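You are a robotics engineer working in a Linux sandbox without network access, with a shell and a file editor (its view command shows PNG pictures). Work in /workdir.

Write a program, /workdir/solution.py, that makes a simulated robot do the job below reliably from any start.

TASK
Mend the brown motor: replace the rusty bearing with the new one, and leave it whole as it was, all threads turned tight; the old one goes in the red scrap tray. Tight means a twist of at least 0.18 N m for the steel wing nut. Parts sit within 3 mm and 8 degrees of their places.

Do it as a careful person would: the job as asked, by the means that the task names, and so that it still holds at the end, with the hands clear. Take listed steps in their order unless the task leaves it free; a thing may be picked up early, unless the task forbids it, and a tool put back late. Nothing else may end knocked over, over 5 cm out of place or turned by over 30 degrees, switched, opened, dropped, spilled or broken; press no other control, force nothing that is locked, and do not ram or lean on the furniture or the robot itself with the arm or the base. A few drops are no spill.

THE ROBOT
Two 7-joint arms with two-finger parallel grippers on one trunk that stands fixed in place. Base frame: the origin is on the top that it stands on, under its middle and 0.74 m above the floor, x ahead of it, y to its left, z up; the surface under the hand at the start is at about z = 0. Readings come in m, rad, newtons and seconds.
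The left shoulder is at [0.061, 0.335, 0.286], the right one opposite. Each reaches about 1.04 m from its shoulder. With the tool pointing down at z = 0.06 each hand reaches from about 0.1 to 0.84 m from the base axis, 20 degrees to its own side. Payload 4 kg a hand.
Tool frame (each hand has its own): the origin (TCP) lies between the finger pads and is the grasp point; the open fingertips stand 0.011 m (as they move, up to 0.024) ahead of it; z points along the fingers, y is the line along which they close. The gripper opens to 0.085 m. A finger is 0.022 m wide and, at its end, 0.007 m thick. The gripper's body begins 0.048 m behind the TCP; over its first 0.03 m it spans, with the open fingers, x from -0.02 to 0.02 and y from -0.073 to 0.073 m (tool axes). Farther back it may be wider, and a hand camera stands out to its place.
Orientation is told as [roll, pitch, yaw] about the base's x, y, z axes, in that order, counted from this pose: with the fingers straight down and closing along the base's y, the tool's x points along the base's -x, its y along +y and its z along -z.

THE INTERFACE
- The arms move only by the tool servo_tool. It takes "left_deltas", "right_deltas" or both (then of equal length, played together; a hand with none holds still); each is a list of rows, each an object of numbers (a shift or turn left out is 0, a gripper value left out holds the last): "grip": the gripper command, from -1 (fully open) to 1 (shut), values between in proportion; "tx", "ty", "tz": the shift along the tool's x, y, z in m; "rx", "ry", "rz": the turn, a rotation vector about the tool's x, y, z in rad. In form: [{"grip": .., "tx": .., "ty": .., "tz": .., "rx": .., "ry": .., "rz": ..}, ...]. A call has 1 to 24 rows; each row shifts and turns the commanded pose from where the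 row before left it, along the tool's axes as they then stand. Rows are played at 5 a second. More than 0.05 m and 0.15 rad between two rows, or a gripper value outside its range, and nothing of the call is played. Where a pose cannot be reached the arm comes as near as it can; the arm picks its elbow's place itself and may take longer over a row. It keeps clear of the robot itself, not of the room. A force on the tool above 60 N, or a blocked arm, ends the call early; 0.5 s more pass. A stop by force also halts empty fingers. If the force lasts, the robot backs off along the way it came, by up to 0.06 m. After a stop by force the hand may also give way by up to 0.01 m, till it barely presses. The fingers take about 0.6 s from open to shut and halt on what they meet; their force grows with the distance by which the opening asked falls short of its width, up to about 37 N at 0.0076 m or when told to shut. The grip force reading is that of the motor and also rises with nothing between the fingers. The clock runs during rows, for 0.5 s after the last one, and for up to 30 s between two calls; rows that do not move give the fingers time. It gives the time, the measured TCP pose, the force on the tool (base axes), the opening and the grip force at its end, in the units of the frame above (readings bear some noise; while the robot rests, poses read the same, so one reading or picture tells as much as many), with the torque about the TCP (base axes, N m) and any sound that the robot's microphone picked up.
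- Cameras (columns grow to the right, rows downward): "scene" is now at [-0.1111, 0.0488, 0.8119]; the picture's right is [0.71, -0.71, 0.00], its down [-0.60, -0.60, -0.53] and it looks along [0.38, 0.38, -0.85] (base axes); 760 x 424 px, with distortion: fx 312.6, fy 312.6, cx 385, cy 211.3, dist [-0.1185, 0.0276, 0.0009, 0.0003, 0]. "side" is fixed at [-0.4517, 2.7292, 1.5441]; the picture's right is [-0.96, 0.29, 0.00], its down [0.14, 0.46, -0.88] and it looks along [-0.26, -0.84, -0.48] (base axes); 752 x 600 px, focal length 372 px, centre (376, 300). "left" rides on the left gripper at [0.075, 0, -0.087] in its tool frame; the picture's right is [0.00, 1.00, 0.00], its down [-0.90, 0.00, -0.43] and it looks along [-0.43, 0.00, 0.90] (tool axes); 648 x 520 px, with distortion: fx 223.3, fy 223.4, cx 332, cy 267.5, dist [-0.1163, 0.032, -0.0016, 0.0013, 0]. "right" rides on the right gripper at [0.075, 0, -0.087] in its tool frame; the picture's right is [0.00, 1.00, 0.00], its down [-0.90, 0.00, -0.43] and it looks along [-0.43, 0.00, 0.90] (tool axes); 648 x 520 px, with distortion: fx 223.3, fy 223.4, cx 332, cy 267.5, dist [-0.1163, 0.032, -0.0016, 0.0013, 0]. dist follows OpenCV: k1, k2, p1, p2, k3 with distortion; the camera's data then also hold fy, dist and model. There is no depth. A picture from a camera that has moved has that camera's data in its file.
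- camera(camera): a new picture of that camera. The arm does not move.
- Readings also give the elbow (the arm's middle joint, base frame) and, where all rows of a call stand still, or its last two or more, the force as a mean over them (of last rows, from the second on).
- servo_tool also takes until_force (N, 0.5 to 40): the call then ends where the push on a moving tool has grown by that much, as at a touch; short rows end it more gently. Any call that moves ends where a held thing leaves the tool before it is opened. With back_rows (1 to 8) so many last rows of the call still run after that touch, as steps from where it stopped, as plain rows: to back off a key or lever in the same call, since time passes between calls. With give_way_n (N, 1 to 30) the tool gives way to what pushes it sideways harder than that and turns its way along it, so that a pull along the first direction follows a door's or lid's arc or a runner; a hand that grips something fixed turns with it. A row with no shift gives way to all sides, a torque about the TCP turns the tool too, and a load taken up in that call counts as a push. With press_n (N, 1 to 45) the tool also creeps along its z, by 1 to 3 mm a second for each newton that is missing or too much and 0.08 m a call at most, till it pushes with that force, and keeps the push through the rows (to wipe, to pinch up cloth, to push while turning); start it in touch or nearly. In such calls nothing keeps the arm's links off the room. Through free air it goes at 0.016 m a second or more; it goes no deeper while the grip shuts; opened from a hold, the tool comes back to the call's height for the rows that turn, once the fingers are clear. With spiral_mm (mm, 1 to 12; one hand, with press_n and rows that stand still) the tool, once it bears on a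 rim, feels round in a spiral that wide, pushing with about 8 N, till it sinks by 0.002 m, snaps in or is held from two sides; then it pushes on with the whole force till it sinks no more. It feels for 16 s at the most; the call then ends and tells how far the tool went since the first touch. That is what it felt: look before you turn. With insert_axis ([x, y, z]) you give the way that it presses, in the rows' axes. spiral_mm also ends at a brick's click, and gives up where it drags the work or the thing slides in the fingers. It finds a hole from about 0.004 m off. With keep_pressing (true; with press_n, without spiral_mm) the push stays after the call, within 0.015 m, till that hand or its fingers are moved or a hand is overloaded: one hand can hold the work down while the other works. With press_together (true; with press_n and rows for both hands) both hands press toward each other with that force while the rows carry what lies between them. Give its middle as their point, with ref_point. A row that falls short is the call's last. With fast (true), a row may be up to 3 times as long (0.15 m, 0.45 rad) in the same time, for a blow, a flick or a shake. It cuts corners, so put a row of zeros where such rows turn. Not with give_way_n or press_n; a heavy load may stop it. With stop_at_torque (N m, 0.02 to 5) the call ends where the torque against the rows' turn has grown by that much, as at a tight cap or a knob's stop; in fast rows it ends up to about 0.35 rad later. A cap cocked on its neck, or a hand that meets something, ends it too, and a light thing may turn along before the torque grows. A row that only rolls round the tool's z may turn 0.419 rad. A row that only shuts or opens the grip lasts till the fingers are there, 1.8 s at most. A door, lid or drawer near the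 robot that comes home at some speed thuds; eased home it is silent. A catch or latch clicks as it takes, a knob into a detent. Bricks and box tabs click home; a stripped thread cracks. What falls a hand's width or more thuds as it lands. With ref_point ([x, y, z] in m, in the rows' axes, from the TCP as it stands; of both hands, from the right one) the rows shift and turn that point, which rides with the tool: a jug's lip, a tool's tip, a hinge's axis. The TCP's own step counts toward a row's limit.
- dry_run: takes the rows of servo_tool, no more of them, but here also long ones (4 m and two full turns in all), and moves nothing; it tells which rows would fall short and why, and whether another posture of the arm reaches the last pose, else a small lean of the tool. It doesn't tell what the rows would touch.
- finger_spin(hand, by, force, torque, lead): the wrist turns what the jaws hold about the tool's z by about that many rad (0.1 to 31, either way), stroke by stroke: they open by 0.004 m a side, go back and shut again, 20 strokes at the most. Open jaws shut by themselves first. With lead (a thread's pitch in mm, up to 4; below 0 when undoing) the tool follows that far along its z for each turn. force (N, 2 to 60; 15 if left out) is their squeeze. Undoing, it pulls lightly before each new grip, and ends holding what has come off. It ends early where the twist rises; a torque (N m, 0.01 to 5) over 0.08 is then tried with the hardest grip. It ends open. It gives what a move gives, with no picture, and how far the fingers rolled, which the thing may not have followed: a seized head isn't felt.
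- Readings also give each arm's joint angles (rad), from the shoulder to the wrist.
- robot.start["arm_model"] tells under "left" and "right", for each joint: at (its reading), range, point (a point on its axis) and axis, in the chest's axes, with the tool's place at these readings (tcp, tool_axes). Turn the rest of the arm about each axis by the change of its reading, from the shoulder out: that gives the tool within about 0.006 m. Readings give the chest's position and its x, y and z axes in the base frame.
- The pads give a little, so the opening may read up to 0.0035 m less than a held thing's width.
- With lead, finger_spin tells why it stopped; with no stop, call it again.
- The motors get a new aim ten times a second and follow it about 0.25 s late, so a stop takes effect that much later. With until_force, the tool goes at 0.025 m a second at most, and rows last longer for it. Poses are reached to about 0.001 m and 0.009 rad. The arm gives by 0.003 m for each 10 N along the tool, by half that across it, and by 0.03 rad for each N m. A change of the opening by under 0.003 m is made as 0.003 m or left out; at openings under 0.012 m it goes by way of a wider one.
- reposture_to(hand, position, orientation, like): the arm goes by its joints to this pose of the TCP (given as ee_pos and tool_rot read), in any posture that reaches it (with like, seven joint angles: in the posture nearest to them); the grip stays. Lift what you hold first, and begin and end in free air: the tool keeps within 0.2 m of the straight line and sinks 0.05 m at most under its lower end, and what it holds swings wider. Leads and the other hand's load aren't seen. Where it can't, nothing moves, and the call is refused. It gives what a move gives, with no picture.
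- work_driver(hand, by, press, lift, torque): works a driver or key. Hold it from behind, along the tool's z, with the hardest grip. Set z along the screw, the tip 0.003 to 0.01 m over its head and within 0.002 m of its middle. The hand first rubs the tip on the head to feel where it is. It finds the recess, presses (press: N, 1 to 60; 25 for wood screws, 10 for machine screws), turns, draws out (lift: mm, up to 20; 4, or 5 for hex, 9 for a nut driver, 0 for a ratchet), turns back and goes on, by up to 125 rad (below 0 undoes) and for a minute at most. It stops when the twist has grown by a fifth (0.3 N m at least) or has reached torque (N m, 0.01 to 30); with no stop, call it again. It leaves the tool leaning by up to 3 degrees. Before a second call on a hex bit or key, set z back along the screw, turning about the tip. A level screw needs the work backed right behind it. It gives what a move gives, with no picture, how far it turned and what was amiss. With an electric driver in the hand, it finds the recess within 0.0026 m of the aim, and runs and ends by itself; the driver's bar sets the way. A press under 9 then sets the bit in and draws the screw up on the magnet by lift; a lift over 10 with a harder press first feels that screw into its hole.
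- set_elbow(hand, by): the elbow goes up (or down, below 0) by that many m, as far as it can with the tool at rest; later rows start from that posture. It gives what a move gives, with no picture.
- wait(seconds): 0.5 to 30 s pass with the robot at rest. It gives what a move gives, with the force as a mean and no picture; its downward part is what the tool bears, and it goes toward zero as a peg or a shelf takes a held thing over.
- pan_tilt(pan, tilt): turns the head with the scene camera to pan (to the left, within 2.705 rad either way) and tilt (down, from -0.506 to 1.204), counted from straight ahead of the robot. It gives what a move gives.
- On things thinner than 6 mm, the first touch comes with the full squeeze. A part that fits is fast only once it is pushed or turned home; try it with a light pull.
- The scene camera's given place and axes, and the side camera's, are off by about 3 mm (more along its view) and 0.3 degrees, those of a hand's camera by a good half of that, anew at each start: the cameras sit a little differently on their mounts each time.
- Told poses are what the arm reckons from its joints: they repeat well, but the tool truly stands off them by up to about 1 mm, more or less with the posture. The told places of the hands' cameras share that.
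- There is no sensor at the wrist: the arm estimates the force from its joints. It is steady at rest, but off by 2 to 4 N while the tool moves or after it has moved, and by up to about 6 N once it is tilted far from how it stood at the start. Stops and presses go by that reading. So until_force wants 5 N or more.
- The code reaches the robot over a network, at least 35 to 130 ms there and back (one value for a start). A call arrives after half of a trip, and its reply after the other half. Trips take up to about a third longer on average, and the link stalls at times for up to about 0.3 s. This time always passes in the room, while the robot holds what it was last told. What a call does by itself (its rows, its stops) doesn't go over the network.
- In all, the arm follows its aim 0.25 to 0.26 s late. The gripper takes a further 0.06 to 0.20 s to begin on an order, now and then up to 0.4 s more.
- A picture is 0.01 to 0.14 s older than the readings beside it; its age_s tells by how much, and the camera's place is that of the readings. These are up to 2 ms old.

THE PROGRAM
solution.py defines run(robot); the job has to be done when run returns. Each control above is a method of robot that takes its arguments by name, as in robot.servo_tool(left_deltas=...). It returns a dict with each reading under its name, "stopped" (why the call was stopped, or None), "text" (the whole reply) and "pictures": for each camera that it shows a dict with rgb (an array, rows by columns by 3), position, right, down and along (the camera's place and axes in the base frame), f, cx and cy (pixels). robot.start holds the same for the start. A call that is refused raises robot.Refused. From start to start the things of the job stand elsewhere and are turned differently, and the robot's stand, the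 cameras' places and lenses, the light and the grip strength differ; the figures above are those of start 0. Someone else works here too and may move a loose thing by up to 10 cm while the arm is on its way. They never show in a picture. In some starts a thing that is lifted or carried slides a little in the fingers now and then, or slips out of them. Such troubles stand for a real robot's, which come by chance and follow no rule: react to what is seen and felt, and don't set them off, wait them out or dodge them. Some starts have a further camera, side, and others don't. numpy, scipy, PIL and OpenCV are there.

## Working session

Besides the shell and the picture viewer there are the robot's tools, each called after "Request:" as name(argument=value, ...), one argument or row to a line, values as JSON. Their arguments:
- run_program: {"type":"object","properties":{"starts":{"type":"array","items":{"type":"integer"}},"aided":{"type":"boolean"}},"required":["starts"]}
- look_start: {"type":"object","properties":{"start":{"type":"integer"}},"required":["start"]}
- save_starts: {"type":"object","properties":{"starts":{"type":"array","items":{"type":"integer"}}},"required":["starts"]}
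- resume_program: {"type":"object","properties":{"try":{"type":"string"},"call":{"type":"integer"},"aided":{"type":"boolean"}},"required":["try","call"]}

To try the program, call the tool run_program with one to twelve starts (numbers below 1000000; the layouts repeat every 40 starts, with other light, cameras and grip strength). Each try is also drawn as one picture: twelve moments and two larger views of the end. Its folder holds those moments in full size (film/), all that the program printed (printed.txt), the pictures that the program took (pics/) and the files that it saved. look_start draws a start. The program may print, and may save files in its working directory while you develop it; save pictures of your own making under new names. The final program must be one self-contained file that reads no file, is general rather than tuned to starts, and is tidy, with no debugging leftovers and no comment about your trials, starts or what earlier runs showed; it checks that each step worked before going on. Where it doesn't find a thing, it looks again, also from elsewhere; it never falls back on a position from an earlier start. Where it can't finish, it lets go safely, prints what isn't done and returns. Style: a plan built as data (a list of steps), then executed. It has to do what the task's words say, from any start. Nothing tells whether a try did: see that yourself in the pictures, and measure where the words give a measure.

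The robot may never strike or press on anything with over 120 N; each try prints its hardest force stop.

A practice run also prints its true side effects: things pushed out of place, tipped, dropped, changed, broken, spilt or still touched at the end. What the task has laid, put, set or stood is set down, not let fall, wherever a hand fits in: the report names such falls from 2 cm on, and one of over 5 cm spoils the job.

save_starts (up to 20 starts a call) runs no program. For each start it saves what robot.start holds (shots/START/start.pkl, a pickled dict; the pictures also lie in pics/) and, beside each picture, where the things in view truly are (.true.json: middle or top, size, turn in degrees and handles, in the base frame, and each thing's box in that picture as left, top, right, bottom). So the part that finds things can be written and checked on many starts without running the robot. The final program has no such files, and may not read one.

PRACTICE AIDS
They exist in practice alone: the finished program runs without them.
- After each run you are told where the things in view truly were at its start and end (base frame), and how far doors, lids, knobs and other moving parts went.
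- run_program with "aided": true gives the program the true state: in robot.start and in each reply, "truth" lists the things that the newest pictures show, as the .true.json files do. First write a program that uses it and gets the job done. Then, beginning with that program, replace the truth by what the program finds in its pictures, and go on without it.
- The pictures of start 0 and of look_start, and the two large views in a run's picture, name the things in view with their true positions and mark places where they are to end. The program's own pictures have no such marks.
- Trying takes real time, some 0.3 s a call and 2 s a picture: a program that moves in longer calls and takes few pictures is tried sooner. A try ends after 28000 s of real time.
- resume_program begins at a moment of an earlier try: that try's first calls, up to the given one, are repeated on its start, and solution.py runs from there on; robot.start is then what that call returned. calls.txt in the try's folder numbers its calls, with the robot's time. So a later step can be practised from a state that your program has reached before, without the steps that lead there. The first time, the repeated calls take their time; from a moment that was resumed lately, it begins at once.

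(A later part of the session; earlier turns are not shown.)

View /workdir/v/a.png

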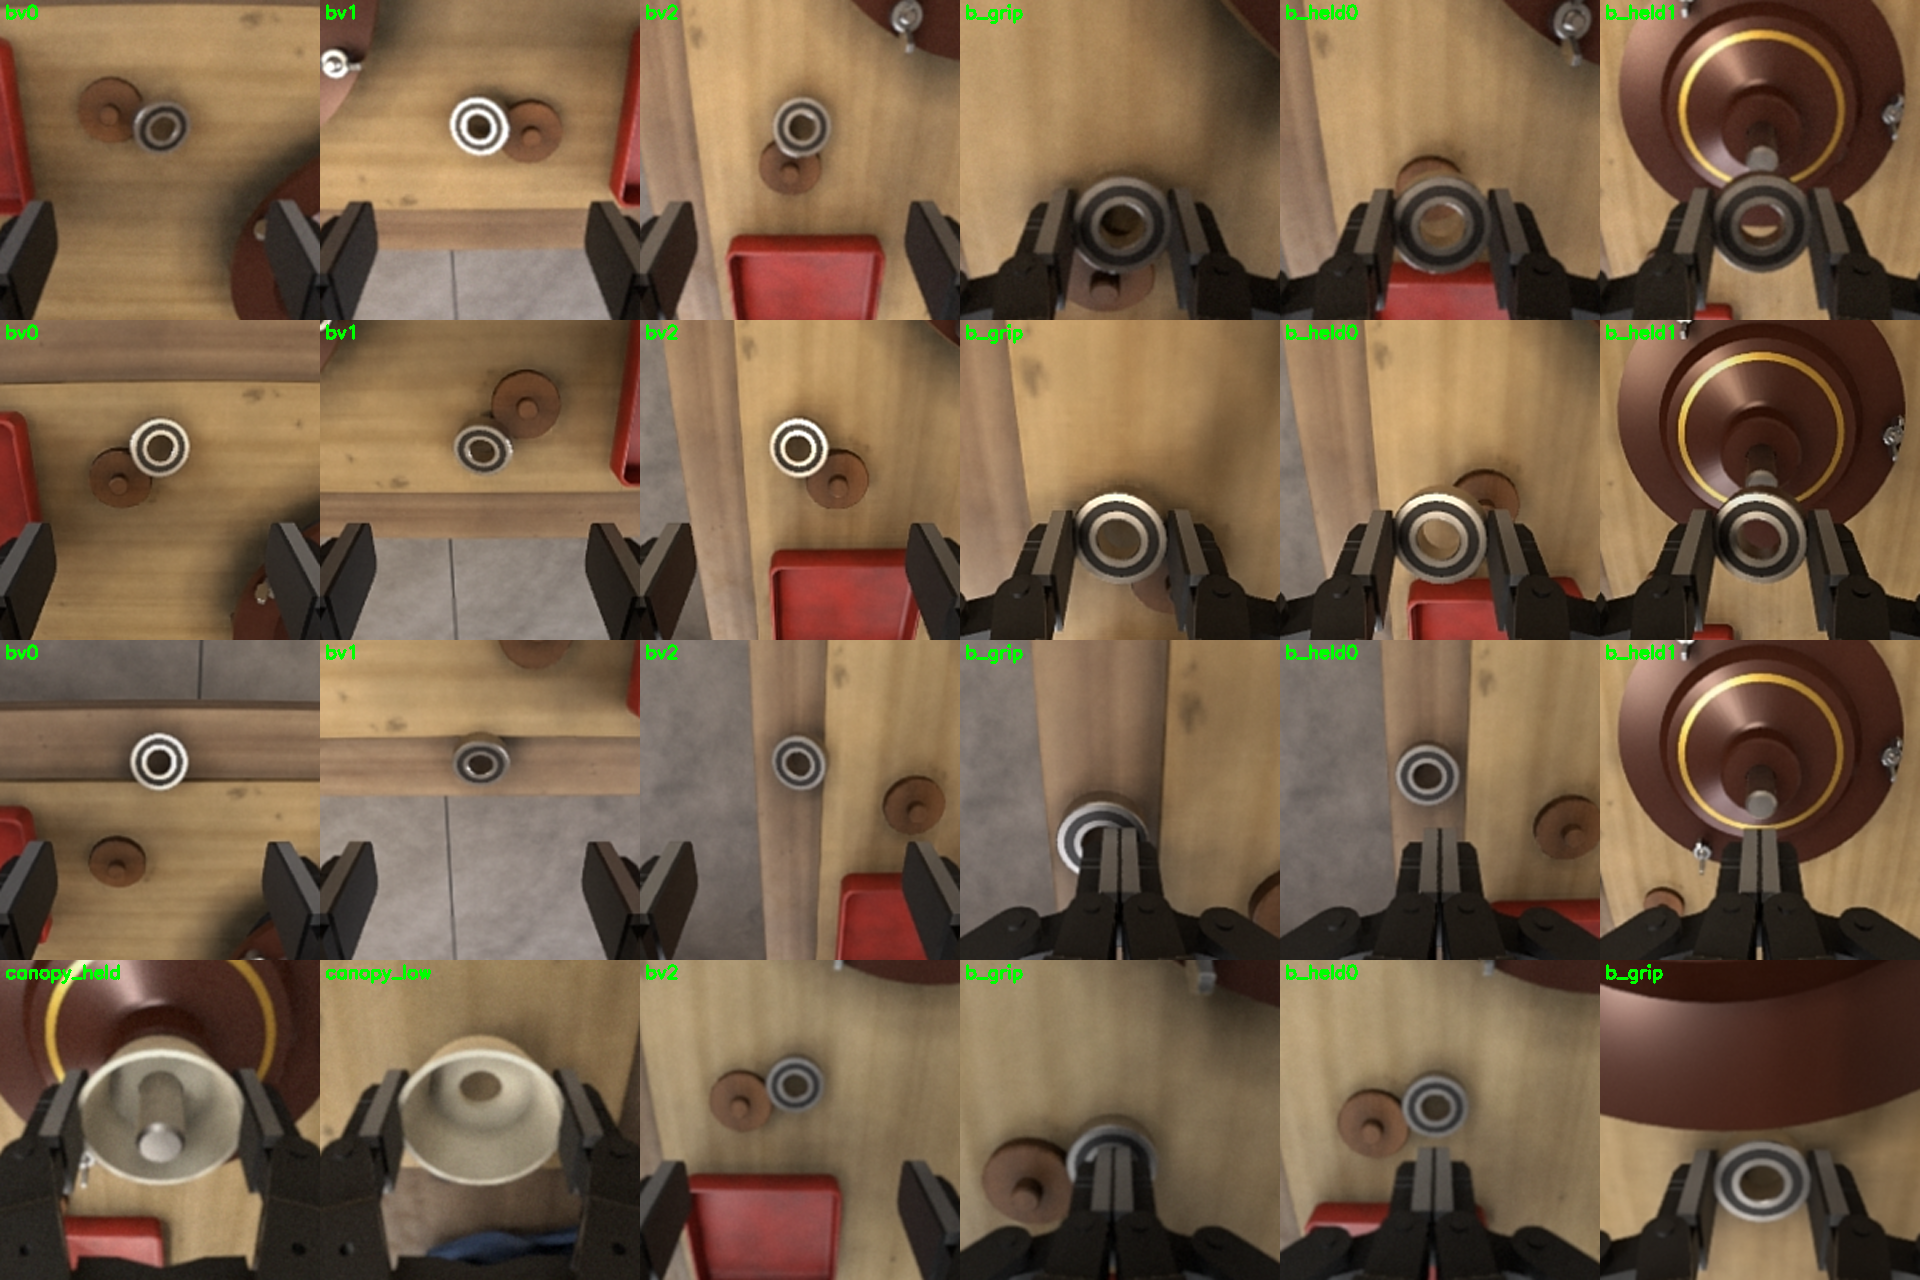

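```bash
cd /workdir; ls; cat lib0.py; ls runs
```

```text
all.txt
body.py
lg.sh
lib0.py
mont.py
pics
runs
shots
solution.py
start0
tr.py
v
import numpy as np, cv2, pickle, json, time
from scipy.spatial.transform import Rotation as Rot
R0=np.diag([-1.,1.,-1.])
def Rof(rpy): return Rot.from_euler('xyz',rpy).as_matrix()@R0
def Ryaw(y,pitch=0,roll=0): return Rof([roll,pitch,y])
def gv(w): return float(np.clip(1-2*w/0.085,-1,1))
class Arm:
    def __init__(s,robot):
        s.r=robot; s.last=robot.start; s.n=0
        s.p,s.R=s.pose()
    def pose(s): return np.array(s.last['left_ee_pos']),Rof(s.last['left_tool_rot'])
    def rows(s,p1,Rb=None,step=0.045,astep=0.14,grip=None):
        p0,Ra=s.p,s.R
        p1=np.array(p1,float)
        if Rb is None: Rb=Ra
        rv=Rot.from_matrix(Ra.T@Rb).as_rotvec()
        n=max(1,int(np.ceil(max(np.linalg.norm(p1-p0)/step,np.linalg.norm(rv)/astep))))
        out=[];R=Ra
        for i in range(n):
            t=R.T@(p1-p0)/n
            row=dict(tx=t[0],ty=t[1],tz=t[2],rx=rv[0]/n,ry=rv[1]/n,rz=rv[2]/n)
            if grip is not None: row['grip']=gv(grip)
            out.append({k:float(v) for k,v in row.items()})
            R=R@Rot.from_rotvec(rv/n).as_matrix()
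        s.p,s.R=p1,Rb
        return out
    def roll(s,by,dz=0,astep=0.41):
        n=int(np.ceil(abs(by)/astep))
        s.p=s.p+s.R[:,2]*dz
        s.R=s.R@Rot.from_rotvec([0,0,by]).as_matrix()
        return [dict(rz=by/n,tz=dz/n) if dz else dict(rz=by/n) for i in range(n)]
    def servo(s,rows,show=True,tag='',**kw):
        for i in range(0,len(rows),24):
            s.last=s.r.servo_tool(left_deltas=rows[i:i+24],**kw)
            if s.last['stopped']: break
        if show: s.show(tag)
        if s.last['stopped'] or 'press_n' in kw:
            p,R=s.pose()
            s.p=np.array([s.p[0],s.p[1],p[2]])
            if 'stop_at_torque' in kw: s.R=Ryaw(s.last['left_tool_rot'][2])
        return s.last
    def show(s,tag=''):
        l=s.last
        extra=[x for x in l['text'].split('\n') if not x.startswith(('left_','right_','chest','head','time','pictures','left joints allow','stopped'))]
        p,R=s.pose()
        print(tag,'t',l['time'],'p',l['left_ee_pos'],'e',np.round((p-s.p)*1e3,1).tolist(),'r',l['left_tool_rot'],'F',l['left_ft_force'],'M',l['left_moment'],'o',l['left_opening'],l['left_finger_force'],'j7',l['left_joint angles'][6],(l['stopped'] or '')[:150],extra or '')
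    def go(s,p,R=None,step=0.045,grip=None,settle=0,**kw):
        return s.servo(s.rows(p,R,step,grip=grip)+[{}]*settle,**kw)
    def grip(s,w,**kw):
        return s.servo([{'grip':gv(w)}],**kw)
    def pic(s,name,cam='left'):
        r=s.r.camera(camera=cam)
        p=r['pictures'][cam]
        pickle.dump(dict(p,tcp=s.last['left_ee_pos'],rot=s.last['left_tool_rot'],opening=s.last['left_opening'],truth=r.get('truth')),open(f'{name}.pkl','wb'))
        return p
    def truth(s,name,near=None):
        L=[t for t in s.last.get('truth',[]) if name in t['name'] and 'centre' in t]
        if near is not None and L: L=[min(L,key=lambda t:np.linalg.norm(np.array(t['centre'][:2])-near[:2]))]
        for t in L: print('       ',t['name'],t['centre'],t['yaw'],t['tilt'],t['foot_top_z'])
        return L[0] if L else None
import builtins
_log=open('log.txt','w')
def print(*a): builtins.print(*a,file=_log,flush=True)
def pol(r,deg): return r*np.array([np.cos(np.radians(deg)),np.sin(np.radians(deg)),0])
def Z(z): return np.array([0,0,z])
002_start1
004_start0
005_start0
006_start0
007_start0
008_start0
008_start1
008_start3
009_start1
010_start10
010_start11
010_start12
010_start13
010_start14
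010_start2
010_start4
010_start5
010_start6
010_start7
010_start8
010_start9
```

```bash
cd /workdir; cat body.py; cat mont.py; cat lg.sh; cat tr.py; head -50 all.txt
```

```text
def run(robot):
    a=Arm(robot)
    T={t['name']:t for t in robot.start['truth'] if 'centre' in t}
    C=np.array(T['ceiling fan motor']['centre']); C[2]=0
    U=pol(1,45);V=pol(1,135)
    Y0=-2.356
    seen={}
    def watch(tag):
        p=np.array(a.last['left_ee_pos'])
        out=[]
        for t in a.last.get('truth',[]):
            if 'centre' in t and t['name'] in('cream canopy','new bearing','red scrap tray','ceiling fan motor'):
                c=np.array(t['centre']); rel=np.round(a.pose()[1].T@(c-p)*1e3)
                key=t['name']
                if key in seen and np.abs(seen[key][0]-c).max()>0.0021 and np.abs(seen[key][1]-rel).max()>1.1:
                    out.append(f"{key} {t['centre']} tilt {t['tilt']} rel {rel}")
                seen[key]=(c,rel)
        if out or a.last['stopped']: print(tag,a.last['time'],a.last['left_ee_pos'],a.last['left_opening'],out,(a.last['stopped'] or '')[:100],[x for x in a.last['text'].split('\n') if 'sound' in x or 'heard' in x])
    def yaw_to(y):
        cur=np.arctan2(-a.R[1,0],-a.R[0,0])
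        if cur>0.9: cur-=2*np.pi
        return a.roll(cur-y) if abs(cur-y)>1e-6 else []
    def mv(tag,p,yaw=None,step=0.045,**kw):
        rows=a.rows(p,step=step)+(yaw_to(yaw) if yaw is not None else [])+[{}]
        a.servo(rows,show=False,**kw); watch(tag)
    watch('start')
    mv('over',C+Z(0.25),Y0)
    for i,y in enumerate([-5.1,-3.93,-0.785,-2.356]):
        mv('look',C+Z(0.18),y); a.pic(f'm{i}')
    mv('down',C+Z(0.122)); a.grip(0.045,show=False); watch('grip'); a.pic('canopy_held')
    mv('up',C+Z(0.175),step=0.015)
    Pc=C-0.29*U-0.12*V
    mv('carry',Pc+Z(0.175)); mv('lower',Pc+Z(0.05)); a.pic('canopy_low')
    mv('set',Pc+Z(0.03),step=0.003,until_force=6); a.grip(0.075,show=False); watch('open'); mv('up',Pc+Z(0.2)); a.pic('canopy_on_board')
    mv('over',C+Z(0.3)-0.1*U); a.pic('over')
    for it in range(3):
        B=seen['new bearing'][0]*[1,1,0]
        mv('to bearing',B+Z(0.2)); mv('to bearing',B+Z(0.13)); a.pic(f'b{it}')
        if np.abs(seen['new bearing'][0]*[1,1,0]-B).max()<0.002: break
    for i,y in enumerate([-0.785,-3.93,-2.356]):
        mv('look',B+Z(0.13),y); a.pic(f'bv{i}')
    a.grip(0.055,show=False)
    mv('down',B+Z(0.034),step=0.02,until_force=8); a.grip(0,show=False); watch('grip'); a.pic('b_grip')
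    mv('up',B+Z(0.1)); a.pic('b_held0');mv('up',B+Z(0.19)); mv('carry',C+Z(0.19)); a.pic('b_held1'); mv('carry',B+Z(0.19)); mv('lower',B+Z(0.06)); a.pic('b_held2')
    mv('set',B+Z(0.03),step=0.003,until_force=6); a.grip(0.055,show=False); watch('open'); mv('up',B+Z(0.2))
    print(robot.dry_run(left_deltas=[{'tz':0.05},{'tz':1.0}])['text'][:900])
    r=robot.reposture_to(hand='left',position=list(C+Z(0.25)),orientation=[0,0,Y0],like=a.last['left_joint angles']); a.last=r; a.show('reposture')
import sys,pickle,cv2,numpy as np
# usage: mont.py out cols scale files...
out,cols,sc=sys.argv[1],int(sys.argv[2]),float(sys.argv[3])
ims=[]
for f in sys.argv[4:]:
    crop=None
    if ':' in f: f,c=f.split(':'); crop=[int(x) for x in c.split(',')]
    im=pickle.load(open(f,'rb'))['rgb'][:,:,::-1].copy() if f.endswith('pkl') else cv2.imread(f)
    if crop: im=im[crop[1]:crop[3],crop[0]:crop[2]]
    im=cv2.resize(im,None,fx=sc,fy=sc,interpolation=cv2.INTER_CUBIC if sc>1 else cv2.INTER_AREA)
    cv2.putText(im,f.split('/')[-1][:-4],(5,18),0,0.6,(0,255,0),2)
    ims.append(im)
h=max(i.shape[0] for i in ims);w=max(i.shape[1] for i in ims)
ims=[cv2.copyMakeBorder(i,0,h-i.shape[0],0,w-i.shape[1],0) for i in ims]
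while len(ims)%cols: ims.append(np.zeros_like(ims[0]))
cv2.imwrite(out,np.vstack([np.hstack(ims[i:i+cols]) for i in range(0,len(ims),cols)]))
#!/bin/bash
sed -E 's/ r \[[^]]*\]//; s/steel wing //; s/ j7 [-0-9.]+//; s/stopped in row ([0-9]+) \(left hand\): the force on the tool changed.*/TOUCH\1/' $1/log.txt | tr -d ',' | awk '/^       /{printf " |%s",$0;next}{printf "\n%s",$0}' | sed -E 's/ +/ /g' | cut -c1-330
import sys,pickle,numpy as np
from scipy.spatial.transform import Rotation as Rot
R0=np.diag([-1.,1.,-1.])
for s in (4,7,9,11,14,2,12,10):
    for n,name in (('canopy_held','canopy'),('canopy_low','canopy'),('bv2','new bear'),('b_grip','new bear'),('b_held0','new bear'),('b_held1','new bear'),('b_held2','new bear')):
        d=pickle.load(open(f'runs/010_start{s}/{n}.pkl','rb'))
        R=Rot.from_euler('xyz',d['rot']).as_matrix()@R0
        for t in d['truth']:
            if name in t['name']: print(s,n,np.round(R.T@(np.array(t['centre'])-d['tcp'])*1e3),'tilt',t['tilt'],'o',d['opening'],end=' | ')
    print()
== 0 [0.4001, 0.4828, 0.357] [0.3714, 0.058, 0.3495] [0.784, 1.009] ['scene', 'right', 'left', 'side'] [-0.0, 0.0, 0.286]
    ceiling fan job board [0.495, 0.544, 0.016] [0.7, 0.34, 0.031] -135.0 [0.0, 0.031]
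    ceiling fan leaflet [0.687, 0.331, 0.133] [0.42, 0.193, 0.265] -136.0 [0.0, 0.265]
    ceiling fan motor [0.484, 0.555, 0.071] [0.192, 0.192, 0.118] -135.0 [0.012, 0.13]
    cream canopy [0.484, 0.555, 0.108] [0.055, 0.052, 0.024] -135.0 [0.096, 0.12]
    motor top cover [0.484, 0.555, 0.072] [0.192, 0.192, 0.048] -135.0 [0.048, 0.096]
    new bearing [0.321, 0.605, 0.015] [0.035, 0.033, 0.011] 77.0 [0.009, 0.02]
    red scrap tray [0.226, 0.417, 0.02] [0.11, 0.11, 0.022] -135.0 [0.009, 0.031]
    steel wing nut [0.401, 0.533, 0.06] [0.029, 0.013, 0.018] -135.0 [0.051, 0.069]
    steel wing nut [0.507, 0.639, 0.06] [0.029, 0.013, 0.018] -135.0 [0.051, 0.069]
    steel wing nut [0.546, 0.494, 0.06] [0.029, 0.013, 0.018] -135.0 [0.051, 0.069]
== 1 [0.3963, 0.4356, 0.3246] [0.3755, 0.001, 0.3924] [0.714, 0.981] ['scene', 'right', 'left', 'side'] [0.0001, -0.0001, 0.2858]
    ceiling fan job board [0.495, 0.544, 0.016] [0.7, 0.34, 0.031] -135.0 [0.0, 0.031]
    ceiling fan leaflet [0.73, 0.314, 0.133] [0.42, 0.193, 0.265] -146.0 [0.0, 0.265]
    ceiling fan motor [0.484, 0.555, 0.071] [0.192, 0.192, 0.118] -135.0 [0.012, 0.13]
    cream canopy [0.484, 0.555, 0.108] [0.055, 0.052, 0.024] -135.0 [0.096, 0.12]
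    motor top cover [0.484, 0.555, 0.072] [0.192, 0.192, 0.048] -135.0 [0.048, 0.096]
    new bearing [0.424, 0.399, 0.015] [0.035, 0.033, 0.011] -91.0 [0.009, 0.02]
    red scrap tray [0.279, 0.416, 0.02] [0.11, 0.11, 0.022] 13.0 [0.009, 0.031]
    steel wing nut [0.401, 0.533, 0.06] [0.029, 0.013, 0.018] -135.0 [0.051, 0.069]
    steel wing nut [0.507, 0.639, 0.06] [0.029, 0.013, 0.018] -135.0 [0.051, 0.069]
    steel wing nut [0.546, 0.494, 0.06] [0.029, 0.013, 0.018] -135.0 [0.051, 0.069]
== 2 [0.3885, 0.492, 0.3697] [0.376, 0.011, 0.3529] [0.85, 0.833] ['scene', 'right', 'left', 'side'] [-0.0001, -0.0001, 0.2859]
    ceiling fan job board [0.495, 0.544, 0.016] [0.7, 0.34, 0.031] -135.0 [0.0, 0.031]
    ceiling fan motor [0.484, 0.555, 0.071] [0.192, 0.192, 0.118] -135.0 [0.012, 0.13]
    cream canopy [0.484, 0.555, 0.108] [0.055, 0.052, 0.024] -135.0 [0.096, 0.12]
    motor top cover [0.484, 0.555, 0.072] [0.192, 0.192, 0.048] -135.0 [0.048, 0.096]
    new bearing [0.323, 0.518, 0.019] [0.035, 0.033, 0.011] 135.0 [0.008, 0.03]
    red scrap tray [0.226, 0.417, 0.02] [0.11, 0.11, 0.022] -135.0 [0.009, 0.031]
    steel wing nut [0.401, 0.533, 0.06] [0.029, 0.013, 0.018] -135.0 [0.051, 0.069]
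    steel wing nut [0.507, 0.639, 0.06] [0.029, 0.013, 0.018] -135.0 [0.051, 0.069]
    steel wing nut [0.546, 0.494, 0.06] [0.029, 0.013, 0.018] -135.0 [0.051, 0.069]
== 3 [0.3568, 0.4571, 0.3684] [0.3748, 0.0369, 0.3705] [0.918, 0.791] ['scene', 'right', 'left', 'side'] [0.0001, 0.0001, 0.2857]
    ceiling fan job board [0.495, 0.544, 0.016] [0.7, 0.34, 0.031] -135.0 [0.0, 0.031]
    ceiling fan motor [0.484, 0.555, 0.071] [0.192, 0.192, 0.118] -135.0 [0.012, 0.13]
    cream canopy [0.484, 0.555, 0.108] [0.055, 0.052, 0.024] -135.0 [0.096, 0.12]
    motor top cover [0.484, 0.555, 0.072] [0.192, 0.192, 0.048] -135.0 [0.048, 0.096]
    new bearing [0.357, 0.457, 0.015] [0.035, 0.033, 0.011] -147.0 [0.009, 0.02]
    red scrap tray [0.221, 0.472, 0.02] [0.11, 0.11, 0.022] -148.0 [0.009, 0.031]
    steel wing nut [0.401, 0.533, 0.06] [0.029, 0.013, 0.018] -135.0 [0.051, 0.069]
    steel wing nut [0.507, 0.639, 0.06] [0.029, 0.013, 0.018] -135.0 [0.051, 0.069]
    steel wing nut [0.546, 0.494, 0.06] [0.029, 0.013, 0.018] -135.0 [0.051, 0.069]
== 4 [0.4148, 0.4905, 0.3426] [0.374, 0.0382, 0.3297] [0.604, 0.904] ['scene', 'right', 'left', 'side'] [-0.0001, 0.0002, 0.2858]
    ceiling fan job board [0.495, 0.544, 0.016] [0.7, 0.34, 0.031] -135.0 [0.0, 0.031]
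    ceiling fan leaflet [0.714, 0.293, 0.133] [0.42, 0.193, 0.265] -145.0 [0.0, 0.265]
    ceiling fan motor [0.484, 0.555, 0.071] [0.192, 0.192, 0.118] -135.0 [0.012, 0.13]
    cream canopy [0.484, 0.555, 0.108] [0.055, 0.052, 0.024] -135.0 [0.096, 0.12]
    motor top cover [0.484, 0.555, 0.072] [0.192, 0.192, 0.048] -135.0 [0.048, 0.096]
    new bearing [0.397, 0.454, 0.015] [0.035, 0.033, 0.011] -143.0 [0.009, 0.02]
    red scrap tray [0.226, 0.417, 0.02] [0.11, 0.11, 0.022] -135.0 [0.009, 0.031]
```

```bash
cd /workdir; python3 mont.py v/a.png 3 1 shots/0/pics/000_left.png shots/2/pics/000_left.png shots/10/pics/000_left.png runs/010_start4/m3.pkl runs/010_start4/over.pkl runs/010_start4/bv2.pkl; ls runs/008_start1 runs/009_start1 runs/010_start4
```

```text
runs/008_start1:
calls.txt
canopy_held.pkl
canopy_on_board.pkl
cover_bare.pkl
cover_board.pkl
cover_held.pkl
cover_lift.pkl
cover_up.pkl
film
film.png
m0.pkl
m1.pkl
m2.pkl
m3.pkl
new_above.pkl
nut0_above.pkl
nut0_board.pkl
nut0_held.pkl
nut0_lifted.pkl
nut1_above.pkl
nut1_board.pkl
nut1_held.pkl
nut1_lifted.pkl
nut2_above.pkl
nut2_board.pkl
nut2_held.pkl
nut2_lifted.pkl
open0.pkl
open1.pkl
open2.pkl
pics
printed.txt
rusty_held.pkl
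rusty_open.pkl
rusty_tray.pkl
rusty_up.pkl
solution.py

runs/009_start1:
calls.txt
cover_above.pkl
cover_near-1.pkl
cover_near-2.pkl
cover_near-3.pkl
cover_near0.pkl
cover_near1.pkl
cover_near2.pkl
cover_near3.pkl
cover_over.pkl
cover_regrip.pkl
cover_seated.pkl
film
film.png
log.txt
new_held0.pkl
new_over.pkl
new_seated.pkl
nut_over.pkl
nut_regrip.pkl
pics
printed.txt
solution.py

runs/010_start4:
b0.pkl
b_grip.pkl
b_held0.pkl
b_held1.pkl
b_held2.pkl
bv0.pkl
bv1.pkl
bv2.pkl
calls.txt
canopy_held.pkl
canopy_low.pkl
canopy_on_board.pkl
film
film.png
log.txt
m0.pkl
m1.pkl
m2.pkl
m3.pkl
over.pkl
pics
printed.txt
solution.py
```

View /workdir/v/a.png

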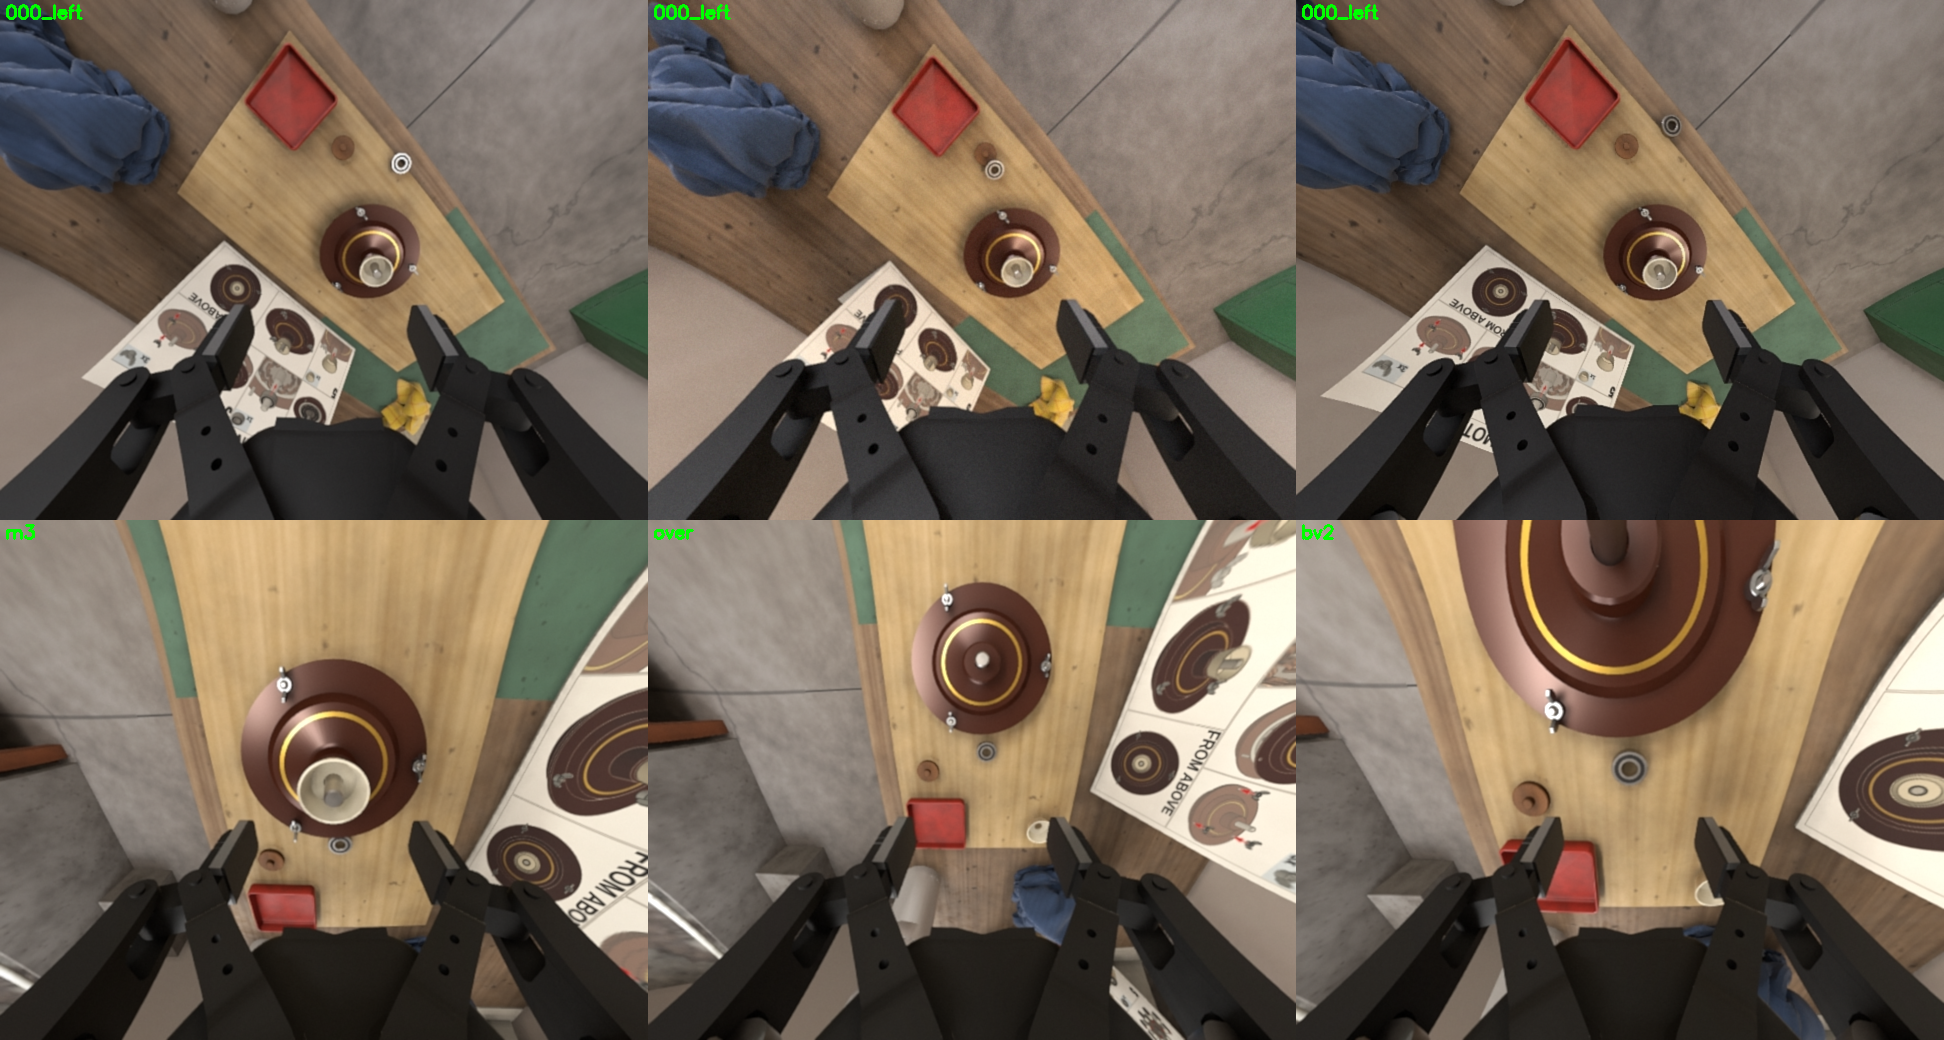

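```bash
cd /workdir; r=runs/008_start1; c=162,120,502,420; python3 mont.py v/a.png 5 1.15 $r/canopy_held.pkl:$c $r/canopy_on_board.pkl:$c $r/nut0_above.pkl:$c $r/nut0_held.pkl:$c $r/nut0_lifted.pkl:$c $r/nut0_board.pkl:$c $r/cover_bare.pkl:$c $r/cover_held.pkl:$c $r/cover_up.pkl:$c $r/cover_board.pkl:$c $r/open0.pkl:$c $r/rusty_held.pkl:$c $r/rusty_up.pkl:$c runs/009_start1/new_over.pkl:$c runs/009_start1/cover_over.pkl:$c runs/009_start1/cover_near0.pkl:$c runs/009_start1/cover_seated.pkl:$c runs/009_start1/nut_regrip.pkl:$c runs/009_start1/nut_over.pkl:$c $r/rusty_tray.pkl:$c
```

```text
(no output)
```

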